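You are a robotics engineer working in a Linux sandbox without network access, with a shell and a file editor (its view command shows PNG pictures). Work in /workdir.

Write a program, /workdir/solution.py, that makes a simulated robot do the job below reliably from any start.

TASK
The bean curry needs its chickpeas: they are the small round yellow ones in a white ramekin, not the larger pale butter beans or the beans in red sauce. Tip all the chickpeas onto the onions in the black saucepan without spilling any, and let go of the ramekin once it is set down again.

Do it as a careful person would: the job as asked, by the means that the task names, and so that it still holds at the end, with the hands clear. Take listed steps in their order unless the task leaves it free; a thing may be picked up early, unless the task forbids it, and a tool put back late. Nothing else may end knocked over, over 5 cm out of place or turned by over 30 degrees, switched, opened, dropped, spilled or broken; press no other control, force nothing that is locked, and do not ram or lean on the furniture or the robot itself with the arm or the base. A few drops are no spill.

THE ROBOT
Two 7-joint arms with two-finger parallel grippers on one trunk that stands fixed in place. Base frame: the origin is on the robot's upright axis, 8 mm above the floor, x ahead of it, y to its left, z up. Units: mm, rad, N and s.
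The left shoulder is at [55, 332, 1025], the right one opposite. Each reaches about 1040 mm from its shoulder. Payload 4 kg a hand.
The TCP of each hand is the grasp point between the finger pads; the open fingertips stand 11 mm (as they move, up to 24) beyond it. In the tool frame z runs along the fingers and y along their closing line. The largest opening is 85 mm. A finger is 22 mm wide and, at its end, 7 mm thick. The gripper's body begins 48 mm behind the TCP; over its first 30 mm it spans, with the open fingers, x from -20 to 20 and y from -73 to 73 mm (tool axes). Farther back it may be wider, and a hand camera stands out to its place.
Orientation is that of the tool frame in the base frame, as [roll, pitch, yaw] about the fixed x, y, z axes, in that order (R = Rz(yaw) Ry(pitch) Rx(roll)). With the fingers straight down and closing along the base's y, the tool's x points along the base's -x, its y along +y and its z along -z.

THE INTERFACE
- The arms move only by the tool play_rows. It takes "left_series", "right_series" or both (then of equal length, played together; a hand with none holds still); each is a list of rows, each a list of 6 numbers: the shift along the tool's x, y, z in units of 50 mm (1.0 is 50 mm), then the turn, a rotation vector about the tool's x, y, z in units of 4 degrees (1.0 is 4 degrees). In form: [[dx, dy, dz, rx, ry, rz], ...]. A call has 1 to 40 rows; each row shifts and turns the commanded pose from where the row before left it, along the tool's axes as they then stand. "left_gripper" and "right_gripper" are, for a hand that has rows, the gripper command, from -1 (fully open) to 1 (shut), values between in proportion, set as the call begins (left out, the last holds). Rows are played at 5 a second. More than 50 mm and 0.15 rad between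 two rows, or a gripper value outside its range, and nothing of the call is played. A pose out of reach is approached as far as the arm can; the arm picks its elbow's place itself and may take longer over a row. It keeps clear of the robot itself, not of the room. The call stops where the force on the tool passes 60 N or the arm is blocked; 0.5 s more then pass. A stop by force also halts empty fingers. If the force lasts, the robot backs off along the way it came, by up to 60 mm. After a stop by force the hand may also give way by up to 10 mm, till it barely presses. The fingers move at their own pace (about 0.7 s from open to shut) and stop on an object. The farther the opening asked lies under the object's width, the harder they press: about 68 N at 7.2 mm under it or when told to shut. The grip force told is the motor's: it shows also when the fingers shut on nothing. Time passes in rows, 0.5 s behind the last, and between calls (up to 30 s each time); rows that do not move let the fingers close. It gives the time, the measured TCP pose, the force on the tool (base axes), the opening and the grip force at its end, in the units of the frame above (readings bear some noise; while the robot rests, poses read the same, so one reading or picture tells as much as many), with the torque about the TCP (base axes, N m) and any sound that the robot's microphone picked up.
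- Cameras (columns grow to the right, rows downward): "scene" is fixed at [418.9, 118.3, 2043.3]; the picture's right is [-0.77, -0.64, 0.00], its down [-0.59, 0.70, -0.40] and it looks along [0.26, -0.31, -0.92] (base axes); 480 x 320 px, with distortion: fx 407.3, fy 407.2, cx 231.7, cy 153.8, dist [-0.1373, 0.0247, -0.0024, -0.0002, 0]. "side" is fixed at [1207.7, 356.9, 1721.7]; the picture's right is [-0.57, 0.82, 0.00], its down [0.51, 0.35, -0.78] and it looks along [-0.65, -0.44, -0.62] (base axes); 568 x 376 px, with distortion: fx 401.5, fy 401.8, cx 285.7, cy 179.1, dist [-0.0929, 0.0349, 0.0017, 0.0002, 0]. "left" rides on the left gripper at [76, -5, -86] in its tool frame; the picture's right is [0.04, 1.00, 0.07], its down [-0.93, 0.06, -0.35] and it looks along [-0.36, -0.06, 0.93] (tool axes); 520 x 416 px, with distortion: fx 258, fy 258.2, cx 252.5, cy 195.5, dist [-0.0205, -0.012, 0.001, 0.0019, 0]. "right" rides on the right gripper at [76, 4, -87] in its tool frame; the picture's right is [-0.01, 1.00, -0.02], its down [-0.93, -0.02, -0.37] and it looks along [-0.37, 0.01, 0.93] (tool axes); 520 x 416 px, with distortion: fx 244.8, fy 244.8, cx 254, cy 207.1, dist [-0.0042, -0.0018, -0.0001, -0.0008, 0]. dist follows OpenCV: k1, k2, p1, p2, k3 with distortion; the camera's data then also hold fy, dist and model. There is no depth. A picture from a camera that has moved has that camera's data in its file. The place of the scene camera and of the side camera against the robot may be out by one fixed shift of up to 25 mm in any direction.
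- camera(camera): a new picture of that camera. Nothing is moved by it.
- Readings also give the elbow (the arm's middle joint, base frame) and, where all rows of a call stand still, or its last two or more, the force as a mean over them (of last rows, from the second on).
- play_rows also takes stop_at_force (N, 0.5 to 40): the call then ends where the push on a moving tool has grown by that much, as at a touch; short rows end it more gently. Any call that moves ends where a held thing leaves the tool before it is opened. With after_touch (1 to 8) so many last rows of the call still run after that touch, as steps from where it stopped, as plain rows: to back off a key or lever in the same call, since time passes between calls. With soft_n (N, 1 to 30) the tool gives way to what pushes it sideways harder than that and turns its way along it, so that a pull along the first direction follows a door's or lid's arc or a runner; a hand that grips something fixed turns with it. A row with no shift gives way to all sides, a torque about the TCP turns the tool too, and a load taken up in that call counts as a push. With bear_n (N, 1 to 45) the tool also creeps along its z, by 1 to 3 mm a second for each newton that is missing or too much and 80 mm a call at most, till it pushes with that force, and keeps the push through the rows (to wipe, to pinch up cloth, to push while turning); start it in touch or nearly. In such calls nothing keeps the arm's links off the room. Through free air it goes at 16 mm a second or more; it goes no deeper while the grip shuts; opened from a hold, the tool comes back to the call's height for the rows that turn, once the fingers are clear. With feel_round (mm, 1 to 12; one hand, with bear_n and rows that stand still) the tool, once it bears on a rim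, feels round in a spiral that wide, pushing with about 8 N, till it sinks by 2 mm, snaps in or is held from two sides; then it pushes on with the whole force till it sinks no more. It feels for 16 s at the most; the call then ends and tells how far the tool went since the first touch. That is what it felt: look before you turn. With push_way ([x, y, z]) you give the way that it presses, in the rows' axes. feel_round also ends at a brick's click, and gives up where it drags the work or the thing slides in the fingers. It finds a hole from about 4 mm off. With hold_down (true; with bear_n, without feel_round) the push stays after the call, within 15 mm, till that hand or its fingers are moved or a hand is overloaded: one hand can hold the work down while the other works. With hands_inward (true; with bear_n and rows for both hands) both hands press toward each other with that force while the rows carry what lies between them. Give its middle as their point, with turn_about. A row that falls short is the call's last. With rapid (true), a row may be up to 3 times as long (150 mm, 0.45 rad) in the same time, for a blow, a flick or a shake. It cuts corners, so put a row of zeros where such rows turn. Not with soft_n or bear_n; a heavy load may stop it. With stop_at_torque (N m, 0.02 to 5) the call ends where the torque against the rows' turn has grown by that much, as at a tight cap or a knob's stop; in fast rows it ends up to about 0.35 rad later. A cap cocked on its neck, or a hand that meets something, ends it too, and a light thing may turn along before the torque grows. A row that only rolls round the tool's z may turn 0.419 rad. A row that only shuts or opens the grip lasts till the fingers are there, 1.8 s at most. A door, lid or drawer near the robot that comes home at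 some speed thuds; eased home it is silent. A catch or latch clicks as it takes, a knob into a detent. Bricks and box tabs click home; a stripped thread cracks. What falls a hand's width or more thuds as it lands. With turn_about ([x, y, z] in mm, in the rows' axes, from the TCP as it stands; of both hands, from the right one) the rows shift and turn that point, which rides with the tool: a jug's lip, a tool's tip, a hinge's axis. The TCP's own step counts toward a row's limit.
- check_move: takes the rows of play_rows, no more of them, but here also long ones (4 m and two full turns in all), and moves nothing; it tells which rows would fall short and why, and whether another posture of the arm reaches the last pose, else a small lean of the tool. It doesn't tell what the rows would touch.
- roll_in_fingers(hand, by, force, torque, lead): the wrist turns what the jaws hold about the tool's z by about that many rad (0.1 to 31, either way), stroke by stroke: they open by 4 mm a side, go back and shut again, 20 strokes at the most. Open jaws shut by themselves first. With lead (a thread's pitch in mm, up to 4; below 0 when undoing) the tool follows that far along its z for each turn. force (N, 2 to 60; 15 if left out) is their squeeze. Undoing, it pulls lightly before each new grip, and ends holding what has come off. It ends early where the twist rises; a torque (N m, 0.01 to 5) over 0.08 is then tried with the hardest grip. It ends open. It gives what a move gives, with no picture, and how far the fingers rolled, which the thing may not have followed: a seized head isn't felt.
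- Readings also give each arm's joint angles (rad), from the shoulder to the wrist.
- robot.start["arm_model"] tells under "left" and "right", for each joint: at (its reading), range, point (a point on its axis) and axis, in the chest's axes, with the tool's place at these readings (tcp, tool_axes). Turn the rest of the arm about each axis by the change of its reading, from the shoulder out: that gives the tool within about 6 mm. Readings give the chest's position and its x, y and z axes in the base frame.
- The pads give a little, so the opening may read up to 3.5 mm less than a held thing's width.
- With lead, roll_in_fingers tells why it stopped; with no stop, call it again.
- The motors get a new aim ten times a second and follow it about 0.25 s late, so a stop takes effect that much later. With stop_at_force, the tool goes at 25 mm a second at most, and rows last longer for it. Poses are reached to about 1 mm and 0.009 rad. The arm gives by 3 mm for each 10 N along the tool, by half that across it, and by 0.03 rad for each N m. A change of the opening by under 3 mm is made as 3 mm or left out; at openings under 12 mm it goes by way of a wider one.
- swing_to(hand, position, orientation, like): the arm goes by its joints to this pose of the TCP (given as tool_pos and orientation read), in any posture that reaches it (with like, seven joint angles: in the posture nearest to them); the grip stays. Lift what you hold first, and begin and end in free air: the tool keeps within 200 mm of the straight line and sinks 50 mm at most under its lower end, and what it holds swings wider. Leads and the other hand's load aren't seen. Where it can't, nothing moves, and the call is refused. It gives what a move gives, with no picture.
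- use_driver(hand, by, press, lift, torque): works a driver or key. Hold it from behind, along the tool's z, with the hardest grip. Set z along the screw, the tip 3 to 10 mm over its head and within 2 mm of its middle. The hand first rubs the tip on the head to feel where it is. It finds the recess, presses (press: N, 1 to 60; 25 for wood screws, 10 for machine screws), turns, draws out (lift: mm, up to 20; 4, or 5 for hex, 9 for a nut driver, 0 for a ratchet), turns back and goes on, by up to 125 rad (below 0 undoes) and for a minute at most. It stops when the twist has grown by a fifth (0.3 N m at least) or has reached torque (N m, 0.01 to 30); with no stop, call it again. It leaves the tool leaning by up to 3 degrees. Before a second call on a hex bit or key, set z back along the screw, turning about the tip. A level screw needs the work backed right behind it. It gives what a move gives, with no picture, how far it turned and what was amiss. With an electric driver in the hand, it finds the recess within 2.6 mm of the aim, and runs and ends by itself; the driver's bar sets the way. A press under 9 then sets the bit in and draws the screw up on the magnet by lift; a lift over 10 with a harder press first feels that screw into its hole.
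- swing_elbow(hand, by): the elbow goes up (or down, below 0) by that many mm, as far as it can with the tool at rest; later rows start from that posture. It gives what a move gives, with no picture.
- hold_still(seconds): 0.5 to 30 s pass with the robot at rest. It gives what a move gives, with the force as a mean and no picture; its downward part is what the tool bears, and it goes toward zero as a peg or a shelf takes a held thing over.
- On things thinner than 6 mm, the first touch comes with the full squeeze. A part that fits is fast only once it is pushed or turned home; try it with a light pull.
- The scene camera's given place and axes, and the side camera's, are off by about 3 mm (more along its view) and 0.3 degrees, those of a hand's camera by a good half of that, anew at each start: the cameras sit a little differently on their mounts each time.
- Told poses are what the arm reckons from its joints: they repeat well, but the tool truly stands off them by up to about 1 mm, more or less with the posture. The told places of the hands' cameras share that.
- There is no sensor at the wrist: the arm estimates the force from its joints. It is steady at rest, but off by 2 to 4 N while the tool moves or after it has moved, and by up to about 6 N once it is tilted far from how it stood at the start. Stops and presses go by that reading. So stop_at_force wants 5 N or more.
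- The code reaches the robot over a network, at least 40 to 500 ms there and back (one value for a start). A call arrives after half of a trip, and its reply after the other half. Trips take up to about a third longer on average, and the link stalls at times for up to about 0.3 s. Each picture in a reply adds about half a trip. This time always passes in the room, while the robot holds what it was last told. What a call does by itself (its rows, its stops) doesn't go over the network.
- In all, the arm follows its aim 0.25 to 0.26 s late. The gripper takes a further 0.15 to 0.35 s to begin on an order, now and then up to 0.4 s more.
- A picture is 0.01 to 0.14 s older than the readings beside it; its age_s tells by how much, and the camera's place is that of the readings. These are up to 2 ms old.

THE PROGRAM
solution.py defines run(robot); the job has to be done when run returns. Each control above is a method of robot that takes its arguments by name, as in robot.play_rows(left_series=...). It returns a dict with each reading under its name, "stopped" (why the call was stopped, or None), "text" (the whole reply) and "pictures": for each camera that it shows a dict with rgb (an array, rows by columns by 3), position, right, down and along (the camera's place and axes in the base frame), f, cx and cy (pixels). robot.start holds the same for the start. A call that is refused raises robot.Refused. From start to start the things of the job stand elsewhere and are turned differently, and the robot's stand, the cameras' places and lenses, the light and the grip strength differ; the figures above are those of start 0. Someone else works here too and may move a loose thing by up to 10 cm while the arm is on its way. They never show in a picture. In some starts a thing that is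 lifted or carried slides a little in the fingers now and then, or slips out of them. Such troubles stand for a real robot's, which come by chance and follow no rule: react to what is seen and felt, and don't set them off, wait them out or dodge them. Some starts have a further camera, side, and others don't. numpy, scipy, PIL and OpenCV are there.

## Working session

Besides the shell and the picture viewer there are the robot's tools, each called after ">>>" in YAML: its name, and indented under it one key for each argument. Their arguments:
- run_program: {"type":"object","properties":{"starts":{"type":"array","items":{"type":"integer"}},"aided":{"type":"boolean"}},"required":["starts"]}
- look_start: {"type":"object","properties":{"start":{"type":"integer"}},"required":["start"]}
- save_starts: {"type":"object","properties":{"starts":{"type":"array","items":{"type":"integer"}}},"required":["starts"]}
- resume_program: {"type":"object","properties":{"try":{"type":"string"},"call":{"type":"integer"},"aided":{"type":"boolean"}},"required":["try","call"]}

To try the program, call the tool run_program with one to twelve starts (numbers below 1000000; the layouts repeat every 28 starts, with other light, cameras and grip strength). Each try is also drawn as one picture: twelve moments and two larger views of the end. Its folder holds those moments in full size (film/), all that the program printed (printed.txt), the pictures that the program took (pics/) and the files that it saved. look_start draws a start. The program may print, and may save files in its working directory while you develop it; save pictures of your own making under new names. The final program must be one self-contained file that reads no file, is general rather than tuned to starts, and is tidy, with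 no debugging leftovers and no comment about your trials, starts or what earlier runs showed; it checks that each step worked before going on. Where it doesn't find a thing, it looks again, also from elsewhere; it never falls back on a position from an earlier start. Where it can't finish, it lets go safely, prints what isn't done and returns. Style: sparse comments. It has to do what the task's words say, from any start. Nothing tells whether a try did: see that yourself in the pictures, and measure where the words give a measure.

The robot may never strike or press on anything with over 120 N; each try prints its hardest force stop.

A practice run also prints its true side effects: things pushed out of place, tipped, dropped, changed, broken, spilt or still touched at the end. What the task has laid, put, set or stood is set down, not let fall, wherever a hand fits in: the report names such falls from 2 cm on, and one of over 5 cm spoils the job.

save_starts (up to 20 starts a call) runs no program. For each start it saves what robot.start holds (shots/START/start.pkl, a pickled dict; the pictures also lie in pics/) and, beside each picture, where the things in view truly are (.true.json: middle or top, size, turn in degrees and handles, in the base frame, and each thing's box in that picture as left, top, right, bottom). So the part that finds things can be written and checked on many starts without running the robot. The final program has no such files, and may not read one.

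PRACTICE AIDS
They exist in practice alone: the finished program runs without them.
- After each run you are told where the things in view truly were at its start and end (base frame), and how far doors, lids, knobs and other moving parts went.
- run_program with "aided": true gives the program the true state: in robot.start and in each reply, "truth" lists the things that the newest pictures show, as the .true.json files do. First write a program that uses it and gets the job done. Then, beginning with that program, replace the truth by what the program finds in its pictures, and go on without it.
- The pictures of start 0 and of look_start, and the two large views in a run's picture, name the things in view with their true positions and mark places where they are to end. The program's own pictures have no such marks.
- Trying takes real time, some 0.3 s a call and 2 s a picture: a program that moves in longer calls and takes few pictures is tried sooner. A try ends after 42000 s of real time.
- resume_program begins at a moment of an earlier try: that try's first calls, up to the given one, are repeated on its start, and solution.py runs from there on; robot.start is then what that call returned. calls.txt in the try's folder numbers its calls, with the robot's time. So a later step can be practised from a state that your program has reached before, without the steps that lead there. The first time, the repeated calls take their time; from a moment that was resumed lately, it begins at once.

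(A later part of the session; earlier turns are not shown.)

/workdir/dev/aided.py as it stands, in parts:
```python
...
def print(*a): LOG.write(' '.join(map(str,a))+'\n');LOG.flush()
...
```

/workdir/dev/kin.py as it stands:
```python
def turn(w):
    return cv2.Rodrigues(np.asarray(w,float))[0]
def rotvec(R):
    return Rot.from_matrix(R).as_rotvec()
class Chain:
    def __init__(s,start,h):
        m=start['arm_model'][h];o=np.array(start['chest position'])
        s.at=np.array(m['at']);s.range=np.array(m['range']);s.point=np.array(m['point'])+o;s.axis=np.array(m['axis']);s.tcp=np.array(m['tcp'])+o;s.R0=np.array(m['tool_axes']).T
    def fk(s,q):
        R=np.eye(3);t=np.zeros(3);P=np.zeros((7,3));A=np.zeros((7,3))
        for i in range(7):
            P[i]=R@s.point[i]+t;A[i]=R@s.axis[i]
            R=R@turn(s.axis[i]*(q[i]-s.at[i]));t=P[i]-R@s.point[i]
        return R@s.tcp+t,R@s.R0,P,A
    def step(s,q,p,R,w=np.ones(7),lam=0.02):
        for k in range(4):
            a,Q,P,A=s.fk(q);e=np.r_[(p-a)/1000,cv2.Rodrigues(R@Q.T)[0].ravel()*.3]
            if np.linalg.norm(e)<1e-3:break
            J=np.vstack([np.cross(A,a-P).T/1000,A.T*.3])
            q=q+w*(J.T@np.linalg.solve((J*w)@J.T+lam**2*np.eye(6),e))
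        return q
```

View /workdir/runs/005_start3/film.png

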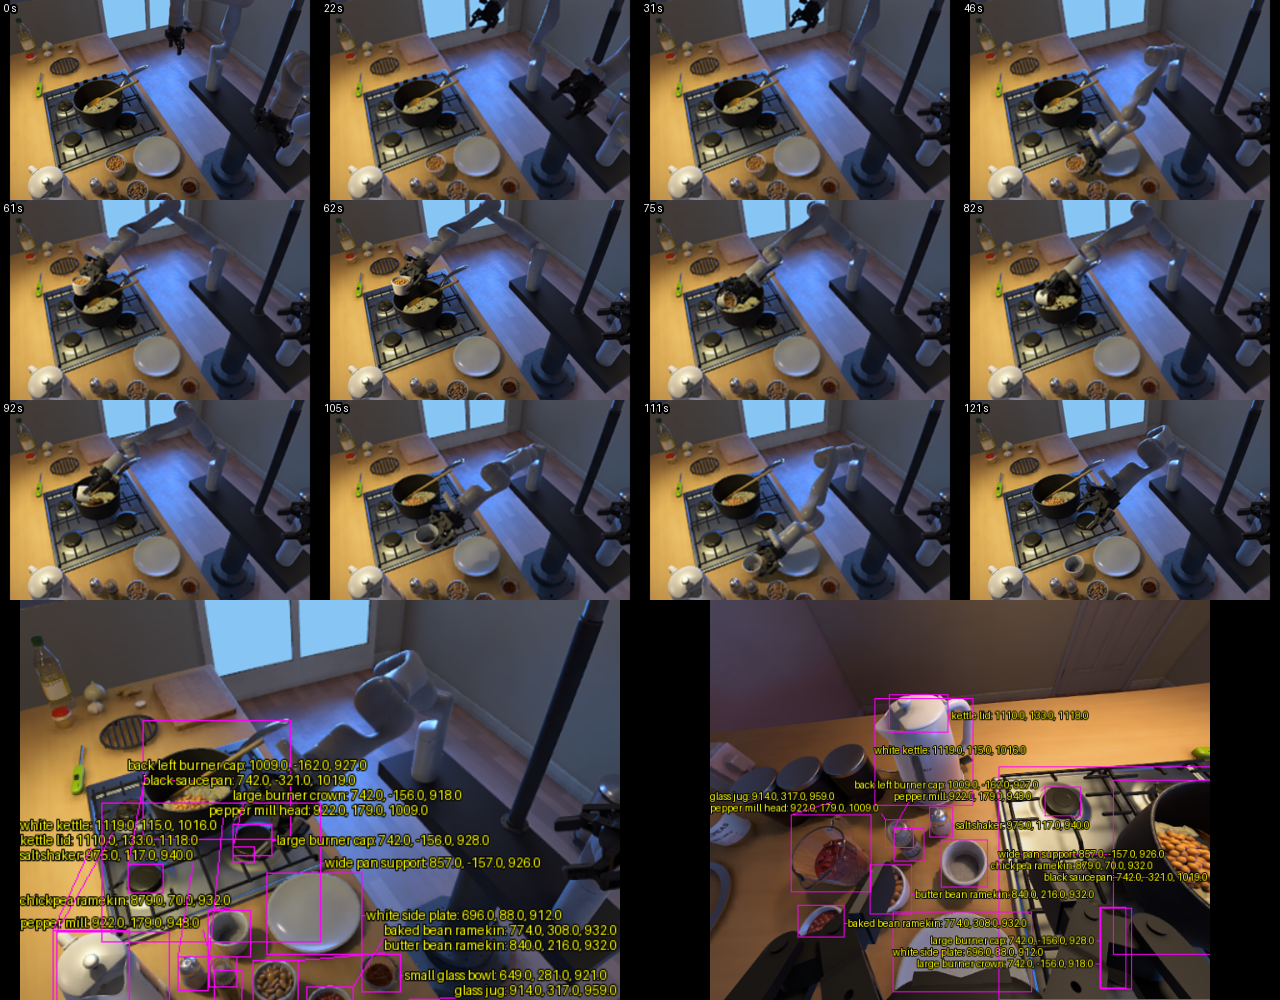

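```bash
cd /workdir; python3 - <<'E'
import re
for s in (1,2,4,5):
    t=0;o=[]
    for l in open(f'runs/005_start{s}/log.txt'):
        if l.startswith('t '): t=l.split()[1]
        m=re.match(r'CUP (\w+) \[.*?\] in hand \[(.*?)\] (\d+) \S+ (\S+)',l)
        if m and m[1] not in('high','hover','near','in','out','end'):
            v=[float(x) for x in m[2].split()];o.append(f"{m[1].replace('pour','')}@{float(t):.0f}:{v[0]:.0f},{v[2]:.0f},{m[3]}°")
    print(s,' '.join(o))
E
```

```text
1 shut@38:-0,8,0° lift@40:-5,9,5° top@43:-4,8,5° over@49:1,8,1° 20@52:1,8,14° 30@54:2,8,27° 40@56:1,9,38° 50@58:2,8,49° 60@60:1,8,61° 70@63:1,9,71° 80@65:0,8,82° 90@67:7,6,95° 100@69:6,7,106° 110@71:6,6,118° 120@74:6,6,131° after@82:9,5,5° back@85:15,3,21° down@88:15,4,21° touch@90:16,4,21° open@93:1,2,0°
2 shut@44:-2,8,0° lift@45:-2,8,0° top@50:0,7,3° over@56:2,5,2° 20@59:4,4,9° 30@63:4,5,25° 40@65:5,5,38° 50@67:4,5,49° 60@69:4,5,61° 70@71:5,4,72° 80@73:5,4,83° 90@76:10,3,94° 100@78:10,3,106° 110@81:10,4,117° 120@83:14,3,131° after@93:14,3,4° back@97:15,3,13° down@100:15,3,13° touch@103:15,3,13° open@105:2,3,0°
4 shut@42:-1,7,0° lift@44:-1,7,0° top@48:-2,7,0° over@53:1,9,8° 20@57:3,9,15° 30@60:2,9,27° 40@62:2,9,38° 50@64:3,9,49° 60@66:2,9,60° 70@68:3,9,70° 80@70:2,9,81° 90@72:1,9,92° 100@75:2,9,102° 110@77:2,9,113° 120@80:1,10,125° after@91:12,6,3° back@94:15,4,16° down@98:18,4,19° touch@100:18,3,19° open@103:3,4,0°
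5 shut@42:-2,8,0° lift@44:-2,9,0° top@48:1,9,2° over@56:7,7,2° 20@59:7,7,16° 30@62:7,7,29° 40@64:7,7,41° 50@66:8,7,52° 60@69:8,7,63° 70@71:7,7,74° 80@73:11,6,86° 90@75:11,6,97° 100@78:10,5,108° 110@80:10,5,120° 120@83:10,6,133° after@93:11,6,4° back@96:12,5,16° down@99:13,4,16° touch@102:12,5,16° open@104:0,2,0°
```

```bash
cd /workdir; mkdir -p src; cat > src/a_geometry.py <<'E'
"""Tips the chickpeas from their ramekin onto the onions in the saucepan, then puts the ramekin back."""
import cv2
import numpy as np
from scipy import ndimage as ndi
from scipy.spatial import cKDTree
from scipy.spatial.transform import Rotation

rad = np.radians
norm = np.linalg.norm
UP = np.array([0.0, 0.0, 1.0])

# Nominal sizes (mm); places and heights come from the cameras.
WORKTOP = 900.0
CUP_RADIUS, CUP_FOOT, CUP_HEIGHT, CUP_WALL = 41.5, 35.0, 57.0, 4.0
PAN_RADIUS, PAN_DEPTH, PAN_ABOVE_WORKTOP = 114.0, 108.0, 162.0
SPOON_LENGTH = 315.0


# ---------------------------------------------------------------- geometry

def unit(v):
    return v / norm(v, axis=-1, keepdims=True)


def heading(angle):
    return np.stack([np.cos(angle), np.sin(angle), np.zeros_like(angle)], -1)


def bearing(v):
    return np.arctan2(v[1], v[0])


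def spokes(n):
    return heading(np.arange(n) * 2 * np.pi / n)


def turn(vector):
    return cv2.Rodrigues(np.asarray(vector, float))[0]


def turn_between(a, b):
    return Rotation.from_matrix(a.T @ b).as_rotvec()


def tool_frame(azimuth, pitch, roll=0.0):
    """Fingers toward azimuth, pitched down; at roll 0 the camera is on top."""
    z = np.cos(pitch) * heading(azimuth) - np.sin(pitch) * UP
    y = heading(azimuth - np.pi / 2)
    return np.column_stack([np.cross(y, z), y, z]) @ turn([0, 0, roll])


def between(start, ends, step, angle):
    """Poses from start through all the ends, at most step and angle apart."""
    poses = []
    for p, frame in ends:
        w = turn_between(start[1], frame)
        n = int(max(1, np.ceil(norm(p - start[0]) / step), np.ceil(norm(w) / angle)))
        poses += [(start[0] + (p - start[0]) * t, start[1] @ turn(w * t)) for t in np.arange(1, n + 1) / n]
        start = (p, frame)
    return poses


def at_height(p, z):
    return np.array([p[0], p[1], z])


def lattice(*axes):
    return np.stack(np.meshgrid(*axes, indexing="ij"), -1).astype(float)


def box(lo, hi, step=11):
    points = lattice(*[np.linspace(a, b, int(np.ceil(abs(b - a) / step)) + 1) for a, b in zip(lo, hi)])
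    return points[(np.isclose(points, lo) | np.isclose(points, hi)).any(-1)]


def tube(radius, z0, z1, step=14):
    ring = radius * spokes(int(2 * np.pi * radius / step))
    return np.vstack([ring + z * UP for z in np.arange(z0, z1 + 1, step)])


def distance_to_segment(points, a, b):
    t = np.clip((points - a) @ (b - a) / ((b - a) @ (b - a)), 0, 1)
    return norm(points - a - t[..., None] * (b - a), axis=-1)


# The hand's surface in its tool frame.
JAWS = [box(np.multiply(lo, [1, s, 1]), np.multiply(hi, [1, s, 1])) for s in (1, -1) for lo, hi in
        [([-11, 41, -25], [11, 52, 14]), ([-20, 40, -48], [20, 70, -22]), ([-20, 0, -80], [20, 73, -48])]]
HAND = np.vstack(JAWS + [tube(39, -125, -65), tube(43, -260, -130), tube(55, -350, -265, 20),
                         box([-59, -19, -120], [-35, 19, -73]), box([60, -20, -115], [100, 20, -78]),
                         box([35, -47, -168], [83, 47, -133])])


E
cat > src/b_view.py <<'E'
# ---------------------------------------------------------------- pictures

class View:
    """A picture in log colours with its camera; pose is that of the hand that carries the camera."""

    def __init__(self, picture, pose=None):
        self.origin = np.array(picture["position"], float)
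        self.axes = np.array([picture["right"], picture["down"], picture["along"]], float)
        self.focal = np.array([picture["f"], picture.get("fy", picture["f"])], float)
        self.middle = np.array([picture["cx"], picture["cy"]], float)
        self.matrix = np.array([[self.focal[0], 0, self.middle[0]], [0, self.focal[1], self.middle[1]], [0, 0, 1]])
        rgb = np.asarray(picture["rgb"], np.float32)
        self.size = rgb.shape[1::-1]
        dist = np.array(picture.get("dist", np.zeros(5)), float)
        maps = cv2.initUndistortRectifyMap(self.matrix, dist, None, self.matrix, self.size, cv2.CV_32FC1)
        rgb = cv2.remap(rgb, *maps, cv2.INTER_CUBIC, borderMode=cv2.BORDER_REPLICATE)
        self.colour = np.log(cv2.GaussianBlur(rgb.clip(0), (0, 0), 0.7) + 12)
        self.grey = self.colour.mean(-1)
        self.open = np.ones(self.grey.shape, np.float32)
        if pose is not None:
            for part in JAWS + [np.vstack(JAWS[1:3]), np.vstack(JAWS[4:6])]:
                outline = cv2.convexHull(self.project(part @ pose[1].T + pose[0]).astype(np.int32))
                cv2.fillConvexPoly(self.open, outline, 0)
            self.open = cv2.erode(self.open, np.ones((13, 13)))

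    def project(self, points):
        local = (points - self.origin) @ self.axes.T
        return (local[..., :2] / np.maximum(local[..., 2:], 1) * self.focal + self.middle).clip(-2e4, 2e4)

    def sample(self, image, points):
        """The image's values at points in space; zero outside the picture."""
        uv = self.project(points).reshape(-1, 2).astype(np.float32)
        rows = np.pad(uv, ((0, -len(uv) % 1024), (0, 0))).reshape(-1, 1024, 2)
        values = cv2.remap(image, rows, None, cv2.INTER_LINEAR)
        return values.reshape(-1, *image.shape[2:])[:len(uv)].reshape(points.shape[:-1] + image.shape[2:])

    def sees(self, points):
        return self.sample(self.open, points) > 0.99

    def pixel_size(self, point):
        return (point - self.origin) @ self.axes[2] / self.focal[0]


def peaks(score, size, floor, most):
    found = np.argwhere((score == ndi.maximum_filter(score, size)) & (score > floor))
    return [tuple(i) for i in found[np.argsort(-score[tuple(found.T)])][:most]]


E
cat > src/c_cup.py <<'E'
# ---------------------------------------------------------------- ramekins

WHITENESS = np.array([-0.55, -0.2, 1.0], np.float32)


def rim_outline(view, centre, axis, radius, filled):
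    """Points where the white rim ends in this view, and the direction that leads off the white."""
    first = unit(np.cross(axis, view.axes[0]))
    out = spokes(72) @ np.array([first, np.cross(axis, first), axis])
    core = centre + (radius - CUP_WALL / 2) * out
    ray = unit(core - view.origin)
    across = unit(np.cross(ray, np.cross(axis, out)))
    across *= np.sign((across * out).sum(-1, keepdims=True))
    facing = (ray * unit(out - 0.12 * axis)).sum(-1)
    ways = np.vstack([across, -across])
    return np.vstack([core, core]) + ways * CUP_WALL / 2, ways, np.r_[facing > -0.02, filled & (facing < -0.3)]


def fit_rim(views, model, spread, reach, filled=True, held=False):
    """Fits model(x) = (centre, axis, radius) to the rim's edges; gives x and the share of the rim that agrees."""
    spread = np.array(spread, float)
    x = np.zeros(len(spread))
    share = 0.0
    for width in [reach, reach, 0.6 * reach, 0.4 * reach, 2.5, 2.0, 1.5]:
        rows, gaps, weights, agree = [], [], [], []
        for view in views:
            points, ways, use = rim_outline(view, *model(x), filled)
            if not held:
                use &= view.sees(points)
            if use.sum() < 8:
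                continue
            pixel = view.pixel_size(model(x)[0])
            span = max(width, 1.5 * pixel)
            offsets = np.linspace(-span, span, 41)
            line = points[use, None] + ways[use, None] * offsets[:, None]
            white = view.colour @ WHITENESS
            half = ways[use, None] * max(pixel, 0.6)
            drop = view.sample(white, line - half) - view.sample(white, line + half)
            best = (drop * np.exp(-0.3 * (offsets / span) ** 2)).argmax(1)
            strength = drop[np.arange(len(best)), best] * (best > 0) * (best < 40)
            gap = offsets[best]
            slopes = [((rim_outline(view, *model(x + d), filled)[0] - points) * ways).sum(-1)[use] / d.sum()
                      for d in np.diag(spread * 1e-3)]
            noise = max(0.5, pixel)
            rows.append(np.array(slopes).T)
            gaps.append(gap)
            weights.append(np.clip(strength / 0.08, 0, 1) / noise)
            agree.append((strength > 0.025) & (np.abs(gap) < max(1.0, 0.8 * pixel)))
        if not rows:
            return x, 0.0
        slopes, gaps, weights = np.vstack(rows), np.concatenate(gaps), np.concatenate(weights)
        step = np.zeros_like(x)
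        for scale in np.geomspace(width, max(0.6, 0.2 * width), 6):
            w = weights / (1 + ((gaps - slopes @ step) / scale) ** 2)
            step = np.linalg.lstsq(np.vstack([slopes * w[:, None], np.diag(1 / spread)]),
                                   np.r_[gaps * w, -x / spread], rcond=None)[0]
        x = x + step
        share = np.concatenate(agree).mean()
    return x, share


def fit_standing(views, centre, radius, spread=(20, 20, 10, 1.5), reach=7.0, filled=True):
    x, share = fit_rim(views, lambda x: (centre + x[:3], UP, radius + x[3]), spread, reach, filled)
    return centre + x[:3], radius + x[3], share


def rim_candidates(view, height):
    """Places where a level white ring of a ramekin's size shows at about this height."""
    cell = 2.0
    plane = lattice(np.arange(400, 1150, cell), np.arange(-700, 700, cell), [height])[:, :, 0]
    white = cv2.GaussianBlur(view.sample(view.colour @ WHITENESS, plane), (0, 0), 0.8)
    seen = cv2.erode(view.sees(plane).astype(np.float32), np.ones((7, 7)))
    slope = np.stack(np.gradient(white), -1)
    slope *= (seen / (norm(slope, axis=-1) + 0.02))[..., None]
    offset = lattice(np.arange(-24, 25), np.arange(-24, 25)) * cell
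    r = norm(offset, axis=-1) + 1e-6
    ring = np.exp(-0.5 * ((r - CUP_RADIUS) / 1.5) ** 2)
    score = sum(cv2.filter2D(slope[..., k], -1, -ring * offset[..., k] / r / ring.sum()) for k in (0, 1))
    return [(plane[i], score[i]) for i in peaks(score, 15, 0.18, 12)]
E
cat > dev/data.py <<'E'
import pickle,glob,numpy as np
def load(pat='runs/00[45]_*'):
    for d in sorted(glob.glob(pat)):
        if '004_' in d: continue
        P=pickle.load(open(d+'/pics.pkl','rb'));V={}
        for tag,cam,pic,r in P:
            if tag=='start': continue
            V[tag,cam]=(pic,r['pose'].get(cam),{t['name']:t for t in r['truth']})
        hand=[c for t,c in V if t=='hover'][0]
        yield d.split('start')[1],hand,V
E
cat src/[abc]_*.py dev/data.py > tmp/a.py; cat >> tmp/a.py <<'E'
np.set_printoptions(precision=1,suppress=True,linewidth=200)
for s,h,V in load():
    T=V['high',h][2];tr=np.array(T['chickpea ramekin']['centre'])+[0,0,27.7]
    v=View(*V['s2','left'][:2]);o=[]
    for c,sc in rim_candidates(v,957):
        c2,r,sh=fit_standing([v],c,41.5,(20,20,3,1.5))
        n=[k[:2] for k in T if 'ramekin' in k and norm(np.array(T[k]['centre'][:2])-c2[:2])<18]
        o.append(f"{n[0] if n else '--'}:{sc:.2f}/{sh:.2f}")
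    print(s,' '.join(o[:7]))
    vs=[View(*V[t,h][:2]) for t in('high','hover','near')]
    o=[]
    for k in (vs[:2],vs):
        c,r,sh=fit_standing(k,tr+[3,-3,4],41.5);o.append(f'{c-tr} {r:.1f} {sh:.2f}')
    print('      ',' | '.join(o))
E
python3 tmp/a.py
```

```text
1 bu:0.66/1.00 ba:0.53/0.93 --:0.50/0.43 --:0.49/0.22 --:0.46/0.35 --:0.45/0.44 --:0.44/0.25
       [ 4.3 -0.3 -1.4] 42.7 0.95 | [ 4.1 -0.1 -1.8] 42.9 0.95
10 bu:0.76/1.00 --:0.65/0.31 ch:0.64/0.93 --:0.60/0.51 --:0.50/0.42 --:0.49/0.34 ba:0.48/1.00
       [ 4.1 -1.1 -5. ] 43.9 0.94 | [ 3.6 -0.8 -4.1] 43.8 0.97
11 ch:0.70/0.95 bu:0.70/0.92 --:0.55/0.48 --:0.49/0.32 --:0.48/0.61 --:0.47/0.37 --:0.45/0.33
       [2.5 1.8 1.1] 42.8 0.96 | [2.5 1.8 0.1] 43.1 0.98
2 ba:0.59/0.94 --:0.59/0.34 bu:0.58/0.91 ch:0.51/0.95 --:0.46/0.47 --:0.46/0.45 --:0.42/0.40
       [1.2 1.5 3.7] 42.5 0.95 | [1.3 1.4 2.8] 42.8 0.96
22 ch:0.62/1.00 bu:0.61/0.92 --:0.54/0.44 --:0.54/0.50 --:0.48/0.27 --:0.44/0.52 --:0.42/0.46
       [ 3.4 -2.8 -0.4] 43.0 0.92 | [ 3.4 -3.  -1.4] 43.4 0.97
3 ba:0.55/0.93 bu:0.49/0.87 --:0.45/0.40 ch:0.43/0.98 --:0.42/0.45 --:0.41/0.35 --:0.40/0.44
       [1.1 1.2 1.6] 42.8 1.00 | [0.8 0.6 1.4] 43.0 1.00
4 bu:0.78/1.00 ch:0.60/0.93 --:0.51/0.51 --:0.51/0.58 --:0.45/0.47 --:0.39/0.50 --:0.38/0.35
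       [ 1.8  0.9 -4.8] 43.2 1.00 | [ 0.9  0.7 -3.9] 43.2 0.99
5 bu:0.70/0.95 --:0.56/0.48 ch:0.54/0.98 --:0.52/0.43 --:0.46/0.26 ba:0.46/1.00 --:0.42/0.30
       [ 3.2 -0.9  1.1] 42.2 0.99 | [ 2.9 -0.5  0.1] 42.8 0.95
6 --:0.59/0.39 bu:0.57/0.92 ch:0.53/0.85 --:0.48/0.39 --:0.46/0.38 --:0.43/0.44 --:0.41/0.34
       [ 2.8 -0.3 -4.5] 42.6 0.92 | [ 2.7 -0.2 -5.5] 42.9 0.95
7 --:0.63/0.44 bu:0.53/0.93 --:0.46/0.36 --:0.44/0.44 --:0.43/0.44 --:0.43/0.39 --:0.42/0.32
       [ 4.2  2.7 -1. ] 42.7 0.94 | [ 3.9  2.5 -2.1] 43.3 0.96
8 ch:0.75/0.94 bu:0.60/0.92 --:0.50/0.48 --:0.46/0.41 --:0.45/0.39 --:0.44/0.62 --:0.44/0.41
       [ 1.4  0.4 -2.4] 42.7 1.00 | [ 0.6  0.7 -1.3] 42.5 1.00
9 bu:0.70/0.96 ba:0.69/0.90 --:0.42/0.43 --:0.42/0.51 --:0.42/0.42 ch:0.41/0.76 --:0.41/0.44
       [ 5.  -1.2 -1.3] 42.6 0.88 | [ 4.4 -1.4 -1.7] 43.2 0.87
```

```bash
cd /workdir; cat >> dev/data.py <<'E'
def show(v,c,mm,size=380,curves=(),img=None):
    u=v.project(c);half=mm/v.pixel_size(c);S=size/2/half
    M=np.array([[S,0,size/2-u[0]*S],[0,S,size/2-u[1]*S]])
    if img is None: img=(((np.exp(v.colour)-12).clip(0,255)/255)**.65*255)[...,::-1]
    im=cv2.warpAffine(img.astype(np.float32),M,(size,size),flags=cv2.INTER_CUBIC).clip(0,255).astype(np.uint8)
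    if im.ndim==2: im=cv2.cvtColor(im,cv2.COLOR_GRAY2BGR)
    for P,col in zip(curves,[(0,255,0),(0,0,255),(255,0,0),(0,255,255)]*5):
        for q in v.project(P): cv2.circle(im,tuple(int(round(a)) for a in (q-u)*S+size/2),1,col,-1)
    return im
def sheet(ims,n,name='tmp/m.png'):
    while len(ims)%n: ims.append(ims[0]*0)
    cv2.imwrite(name,np.vstack([np.hstack(ims[i:i+n]) for i in range(0,len(ims),n)]))
E
cat src/[abc]_*.py dev/data.py > tmp/a.py; cat >> tmp/a.py <<'E'
ims=[]
for s,h,V in load():
    if s not in('1','7','9'):continue
    T=V['high',h][2];tr=np.array(T['chickpea ramekin']['centre'])+[0,0,27.7]
    vs=[View(*V[t,h][:2]) for t in('high','hover','near')]
    c,r,sh=fit_standing(vs,tr,41.5)
    for v in [View(*V['s2','left'][:2]),vs[2]]:
        P,_,u=rim_outline(v,c,UP,r,True)
        ims+=[show(v,c,65,340,[P[u]]),show(v,c,65,340,img=(v.colour@WHITENESS)*170)]
sheet(ims,4)
E
python3 tmp/a.py
```

```text
(no output)
```

View /workdir/tmp/m.png

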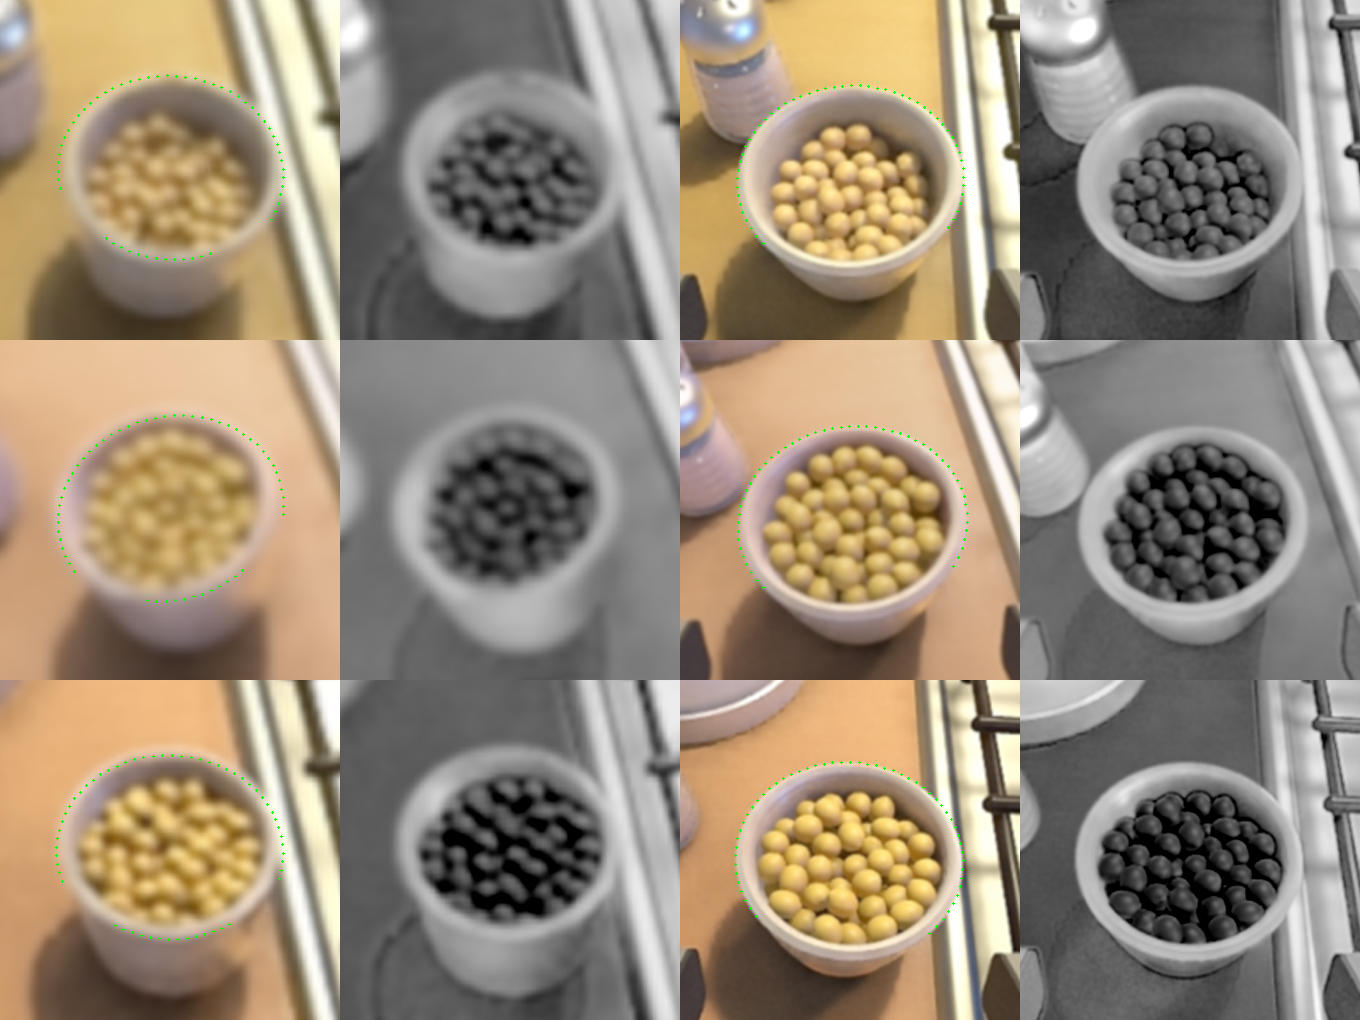

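```bash
cd /workdir; python3 - <<'E'
s=open('src/c_cup.py').read()
s=s.replace("(facing < -0.3)","(facing < -0.1)")
s=s.replace("""    return [(plane[i], score[i]) for i in peaks(score, 15, 0.18, 12)]
""","""    wall = np.exp(-0.5 * ((r - CUP_RADIUS + CUP_WALL) / 1.5) ** 2)
    inside = r < 0.6 * CUP_RADIUS
    hollow = cv2.filter2D(white, -1, wall / wall.sum() - inside / inside.sum())
    return [plane[i] for i in peaks(score * np.clip(hollow / 0.15, 0, 1), 15, 0.15, 14)]


def contents(view, centre):
    \"\"\"Colour of the filling against the white rim, and the size of its grain in mm.\"\"\"
    ray = unit(centre - view.origin)
    middle = centre - 14 * UP + at_height(ray, 0) * 6 / -ray[2]
    offset = lattice(np.arange(-40, 41), np.arange(-40, 41))
    side = unit(np.cross(ray, UP))
    patch = view.sample(view.colour, middle + offset @ np.array([side, np.cross(ray, side)]))
    inside = norm(offset / [1, ray[2]], axis=-1) < 27
    rim = view.sample(view.colour, centre + (CUP_RADIUS - CUP_WALL / 2) * spokes(60))
    red, green, blue = np.median(patch[inside], 0) - np.median(rim, 0)
    grey = patch[..., :2].mean(-1)
    scales = np.geomspace(1.5, 8, 15)
    power = []
    for scale in scales:
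        weight = [ndi.gaussian_filter(inside * 1.0, s) + 1e-9 for s in (scale, 1.5 * scale)]
        fine, coarse = [ndi.gaussian_filter(grey * inside, s) / w for s, w in zip((scale, 1.5 * scale), weight)]
        power.append((fine - coarse)[inside].var())
    power = np.array(power)
    grain = np.exp(np.average(np.log(scales), weights=power ** 3))
    return red - green, green - blue, grain, np.sqrt(power.max())
"""
)
open('src/c_cup.py','w').write(s)
E
sed -i 's/= 41.5, 35.0, 57.0, 4.0/= 42.5, 35.0, 56.0, 4.6/' src/a_geometry.py
cat src/[abc]_*.py dev/data.py > tmp/a.py; cat >> tmp/a.py <<'E'
np.set_printoptions(precision=1,suppress=True,linewidth=200)
ims=[]
for s,h,V in load():
    T=V['high',h][2];tr=np.array(T['chickpea ramekin']['centre'])+[0,0,27]
    v=View(*V['s2','left'][:2]);o=[]
    for c in rim_candidates(v,956):
        c2,r,sh=fit_standing([v],c,42.5,(20,20,3,1.5))
        n=[k[:2] for k in T if 'ramekin' in k and norm(np.array(T[k]['centre'][:2])-c2[:2])<18]
        if n or sh>.6:o.append(f"{n[0] if n else 'zz'}:{sh:.2f} "+'%.2f %.2f %.2f %.2f'%contents(v,c2))
        if n and n[0]!='ba': ims.append((n[0],show(v,c2,50,160)))
    vs=[View(*V[t,h][:2]) for t in('high','hover','near')]
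    c,r,sh=fit_standing(vs,tr+[3,-3,4],42.5)
    print(s,' | '.join(sorted(o)[::-1]),f'|| {c-tr} {r:.1f} {sh:.2f}','%.2f %.2f %.2f %.2f'%contents(vs[1],c))
ims.sort(key=lambda a:a[0]);sheet([i for n,i in ims],12)
E
python3 tmp/a.py
```

```text
1 ch:0.79 0.16 0.28 4.02 0.04 | bu:0.99 0.14 0.18 2.41 0.05 | ba:0.86 0.39 0.35 2.41 0.03 || [ 5.  -0.2 -1.4] 42.6 0.97 0.20 0.45 2.45 0.07
10 ch:0.91 0.09 0.35 2.64 0.02 | bu:0.93 0.06 0.14 3.32 0.03 | ba:0.95 0.31 0.15 3.10 0.02 || [ 4.8 -1.  -3.6] 43.3 0.88 0.15 0.51 2.04 0.05
11 ch:0.97 0.12 0.61 2.28 0.03 | bu:0.88 0.07 0.31 2.75 0.05 || [3.3 1.7 0.7] 42.8 0.93 0.18 0.67 2.10 0.06
2 zz:0.67 -0.02 0.19 5.87 0.04 | zz:0.64 -0.00 0.22 5.73 0.04 | ch:0.99 0.19 0.53 2.83 0.03 | bu:0.91 0.13 0.37 3.37 0.04 | ba:0.84 0.48 0.32 3.41 0.02 || [1.7 1.5 3.9] 42.3 0.98 0.35 0.96 2.14 0.08
22 ch:1.00 0.17 0.37 2.64 0.02 | bu:0.96 0.16 0.21 3.53 0.04 | ba:1.00 0.39 0.14 3.12 0.02 || [ 4.2 -3.  -0.6] 42.9 0.94 0.20 0.51 2.24 0.06
3 ch:0.97 0.30 0.51 2.57 0.04 | bu:0.93 0.24 0.32 2.74 0.05 | ba:0.96 0.56 0.17 2.35 0.03 || [1.7 0.9 1.9] 42.6 0.96 0.39 0.61 2.30 0.06
4 zz:0.72 0.00 0.00 3.76 0.20 | ch:0.94 0.37 0.81 3.62 0.04 | bu:0.97 0.28 0.46 2.65 0.06 || [ 2.2  0.8 -3.9] 42.9 0.94 0.37 0.85 2.75 0.07
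5 zz:0.65 0.00 0.00 6.09 0.42 | zz:0.61 -0.01 0.01 4.85 0.12 | ch:0.97 0.11 0.50 2.57 0.03 | bu:0.97 0.08 0.32 3.02 0.05 | ba:1.00 0.48 0.30 2.65 0.02 || [ 3.8 -0.8  0.3] 42.6 0.96 0.22 0.67 2.17 0.06
6 ch:0.85 0.09 0.59 3.72 0.02 | bu:0.93 0.06 0.34 3.90 0.03 | ba:1.00 0.44 0.40 4.03 0.02 || [ 4.  -0.4 -5.5] 42.7 0.93 0.16 0.68 2.28 0.05
7 zz:0.88 0.00 0.00 5.89 0.39 | ch:0.99 0.06 0.51 2.61 0.03 | bu:0.97 0.11 0.37 3.13 0.04 | ba:0.83 0.37 0.35 3.16 0.02 || [ 4.8  2.5 -1.8] 43.1 0.89 0.11 0.64 2.10 0.06
8 zz:0.81 0.00 0.00 3.14 0.17 | ch:0.97 0.09 0.57 2.52 0.03 | bu:0.88 0.11 0.36 2.54 0.05 | ba:0.96 0.35 0.36 2.03 0.03 || [ 1.7  0.6 -1.1] 42.2 0.96 0.09 0.65 2.14 0.06
9 ch:0.80 0.11 0.62 2.22 0.06 | bu:0.99 0.11 0.39 2.50 0.06 | ba:0.94 0.44 0.36 1.98 0.03 || [ 4.8 -1.3 -0.9] 42.8 0.87 0.18 0.71 2.10 0.08
```

View /workdir/tmp/m.png

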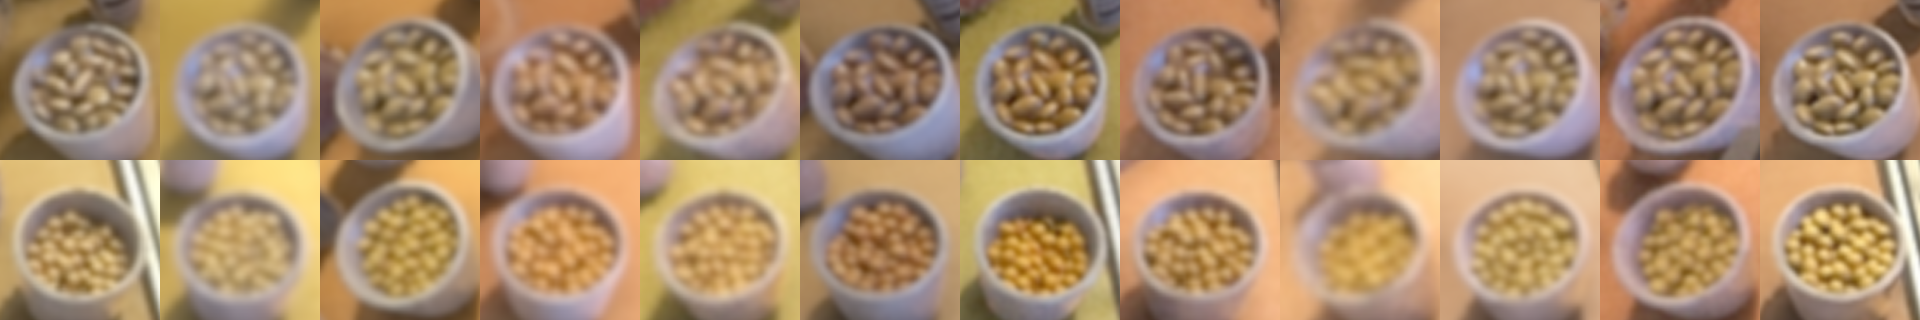

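```bash
cd /workdir; ls src dev; cat src/[abc]_*.py dev/data.py > tmp/a.py; cat >> tmp/a.py <<'E'
np.set_printoptions(precision=1,suppress=True,linewidth=200)
def shape(view,centre):
    ray=unit(centre-view.origin);side=unit(np.cross(ray,UP))
    offset=lattice(np.arange(-45,46),np.arange(-45,46))
    pts=centre-14*UP+offset@np.array([side,np.cross(ray,side)])
    patch=view.sample(view.colour,pts)
    rays=pts-view.origin;hit=view.origin+rays*((centre[2]-view.origin[2])/rays[...,2:])
    inside=norm(hit-centre,axis=-1)<34
    white=ndi.gaussian_filter(patch@WHITENESS,2.5)
    rim=np.median(view.sample(view.colour,centre+40*spokes(60)),0)
    inside&=white<0.65*np.percentile(white[inside],25)+0.35*rim@WHITENESS
    g=patch[...,:2].mean(-1);out=[]
    for s in (1.6,2.2):
        a,b,c=[ndi.gaussian_filter(g,s,order=o) for o in((2,0),(1,1),(0,2))]
        lap=-(a+c);an=np.hypot(a-c,2*b)
        m=inside&(lap>np.percentile(lap[inside],70))
        pk=(lap==ndi.maximum_filter(lap,5))&inside&(lap>0)
        gy,gx=np.gradient(lap)
        out+=[an[m].sum()/lap[m].sum(),np.sqrt(inside.sum()/pk.sum()),2*np.pi*np.sqrt(lap[inside].var()/(gx**2+gy**2)[inside].mean())]
    return ' '.join('%.2f'%v for v in out)
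G={}
for s,h,V in load():
    T=V['high',h][2];tr=np.array(T['chickpea ramekin']['centre'])+[0,0,27]
    v=View(*V['s2','left'][:2]);o=[]
    for n in('chickpea','butter bean'):
        c,r,sh=fit_standing([v],np.array(T[n+' ramekin']['centre'])+[0,0,27],42.5,(20,20,3,1.5));o.append(shape(v,c))
    v=View(*V['hover',h][:2]);c,r,sh=fit_standing([v],tr,42.5,(20,20,3,1.5));o.append(shape(v,c))
    print(s,' | '.join(o))
    for t in('high','hover','near','in'):
        v=View(*V[t,h][:2]);P,W,u=rim_outline(v,tr,UP,42.5,True);off=np.linspace(-7,7,57);px=v.pixel_size(tr)
        L=P[:,None]+W[:,None]*off[:,None];w=v.colour@WHITENESS;hf=W[:,None]*max(px,.6)
        g=off[(v.sample(w,L-hf)-v.sample(w,L+hf)).argmax(1)];d=unit(P-tr);outer=np.arange(144)<72
        G.setdefault(t,[]).append([px]+[np.median(g[m]) for m in(outer&(d[:,0]>.8),outer&(d[:,1]>.8)&(d[:,0]>0),outer&(d[:,1]<-.8)&(d[:,0]>0),~outer&(d[:,0]<-.8))])
for t in G: print(t,np.mean(G[t],0),np.std(G[t],0))
E
python3 tmp/a.py
```

```text
dev:
aided.py
base.py
cam.py
data.py
kin.py
plan.py

src:
a_geometry.py
b_view.py
c_cup.py
1 0.61 10.18 10.98 0.70 10.43 12.17 | 0.71 16.14 11.00 0.81 16.14 11.62 | 0.52 9.09 9.59 0.63 9.56 10.99
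10 0.62 10.27 11.98 0.71 11.41 12.97 | 0.56 12.00 12.92 0.69 11.60 13.69 | 0.55 9.28 10.20 0.61 9.58 11.17
11 0.56 10.36 10.98 0.65 11.15 11.82 | 0.63 12.50 11.89 0.71 12.50 12.69 | 0.57 8.91 9.87 0.62 9.62 10.85
2 0.56 10.32 11.60 0.66 10.85 12.46 | 0.61 12.33 12.66 0.70 12.76 13.47 | 0.55 8.29 9.60 0.58 9.38 10.89
22 0.61 10.13 11.76 0.72 11.45 12.60 | 0.58 11.98 13.01 0.66 12.81 13.89 | 0.55 9.42 10.20 0.63 10.07 11.21
3 0.59 9.35 10.87 0.67 10.16 11.85 | 0.60 11.32 11.46 0.66 11.67 12.48 | 0.52 9.10 9.80 0.59 9.37 10.80
4 0.61 9.01 10.34 0.66 9.58 11.29 | 0.62 11.85 11.25 0.63 12.19 12.28 | 0.58 9.00 9.79 0.67 9.34 10.93
5 0.63 10.45 11.04 0.73 10.45 12.03 | 0.69 14.73 11.46 0.75 14.73 12.34 | 0.54 8.76 9.76 0.60 9.57 10.96
6 0.62 10.37 13.64 0.70 11.08 14.58 | 0.66 12.04 12.67 0.74 13.19 13.64 | 0.58 8.88 10.85 0.69 9.72 11.87
7 0.60 11.33 11.48 0.73 11.64 12.33 | 0.62 12.17 11.87 0.70 13.01 12.72 | 0.51 9.34 9.95 0.55 9.79 10.98
8 0.52 9.47 10.95 0.61 10.30 12.04 | 0.58 11.75 11.49 0.63 12.09 12.47 | 0.50 9.00 9.94 0.58 9.80 11.33
9 0.63 9.55 10.53 0.70 10.13 11.43 | 0.66 11.63 10.83 0.68 12.33 11.93 | 0.54 8.51 9.57 0.59 9.48 10.78
high [1.7 2.9 1.5 0.5 4.5] [0.1 1.2 1.5 1.6 1. ]
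hover [1.  1.7 1.  1.  3.5] [0.1 1.6 1.6 1.7 1.1]
near [0.7 1.4 0.8 0.9 2.9] [0.1 1.5 1.6 1.8 0.9]
in [0.4 0.9 0.6 1.1 3.9] [0.  1.4 1.4 1.5 1.1]
```

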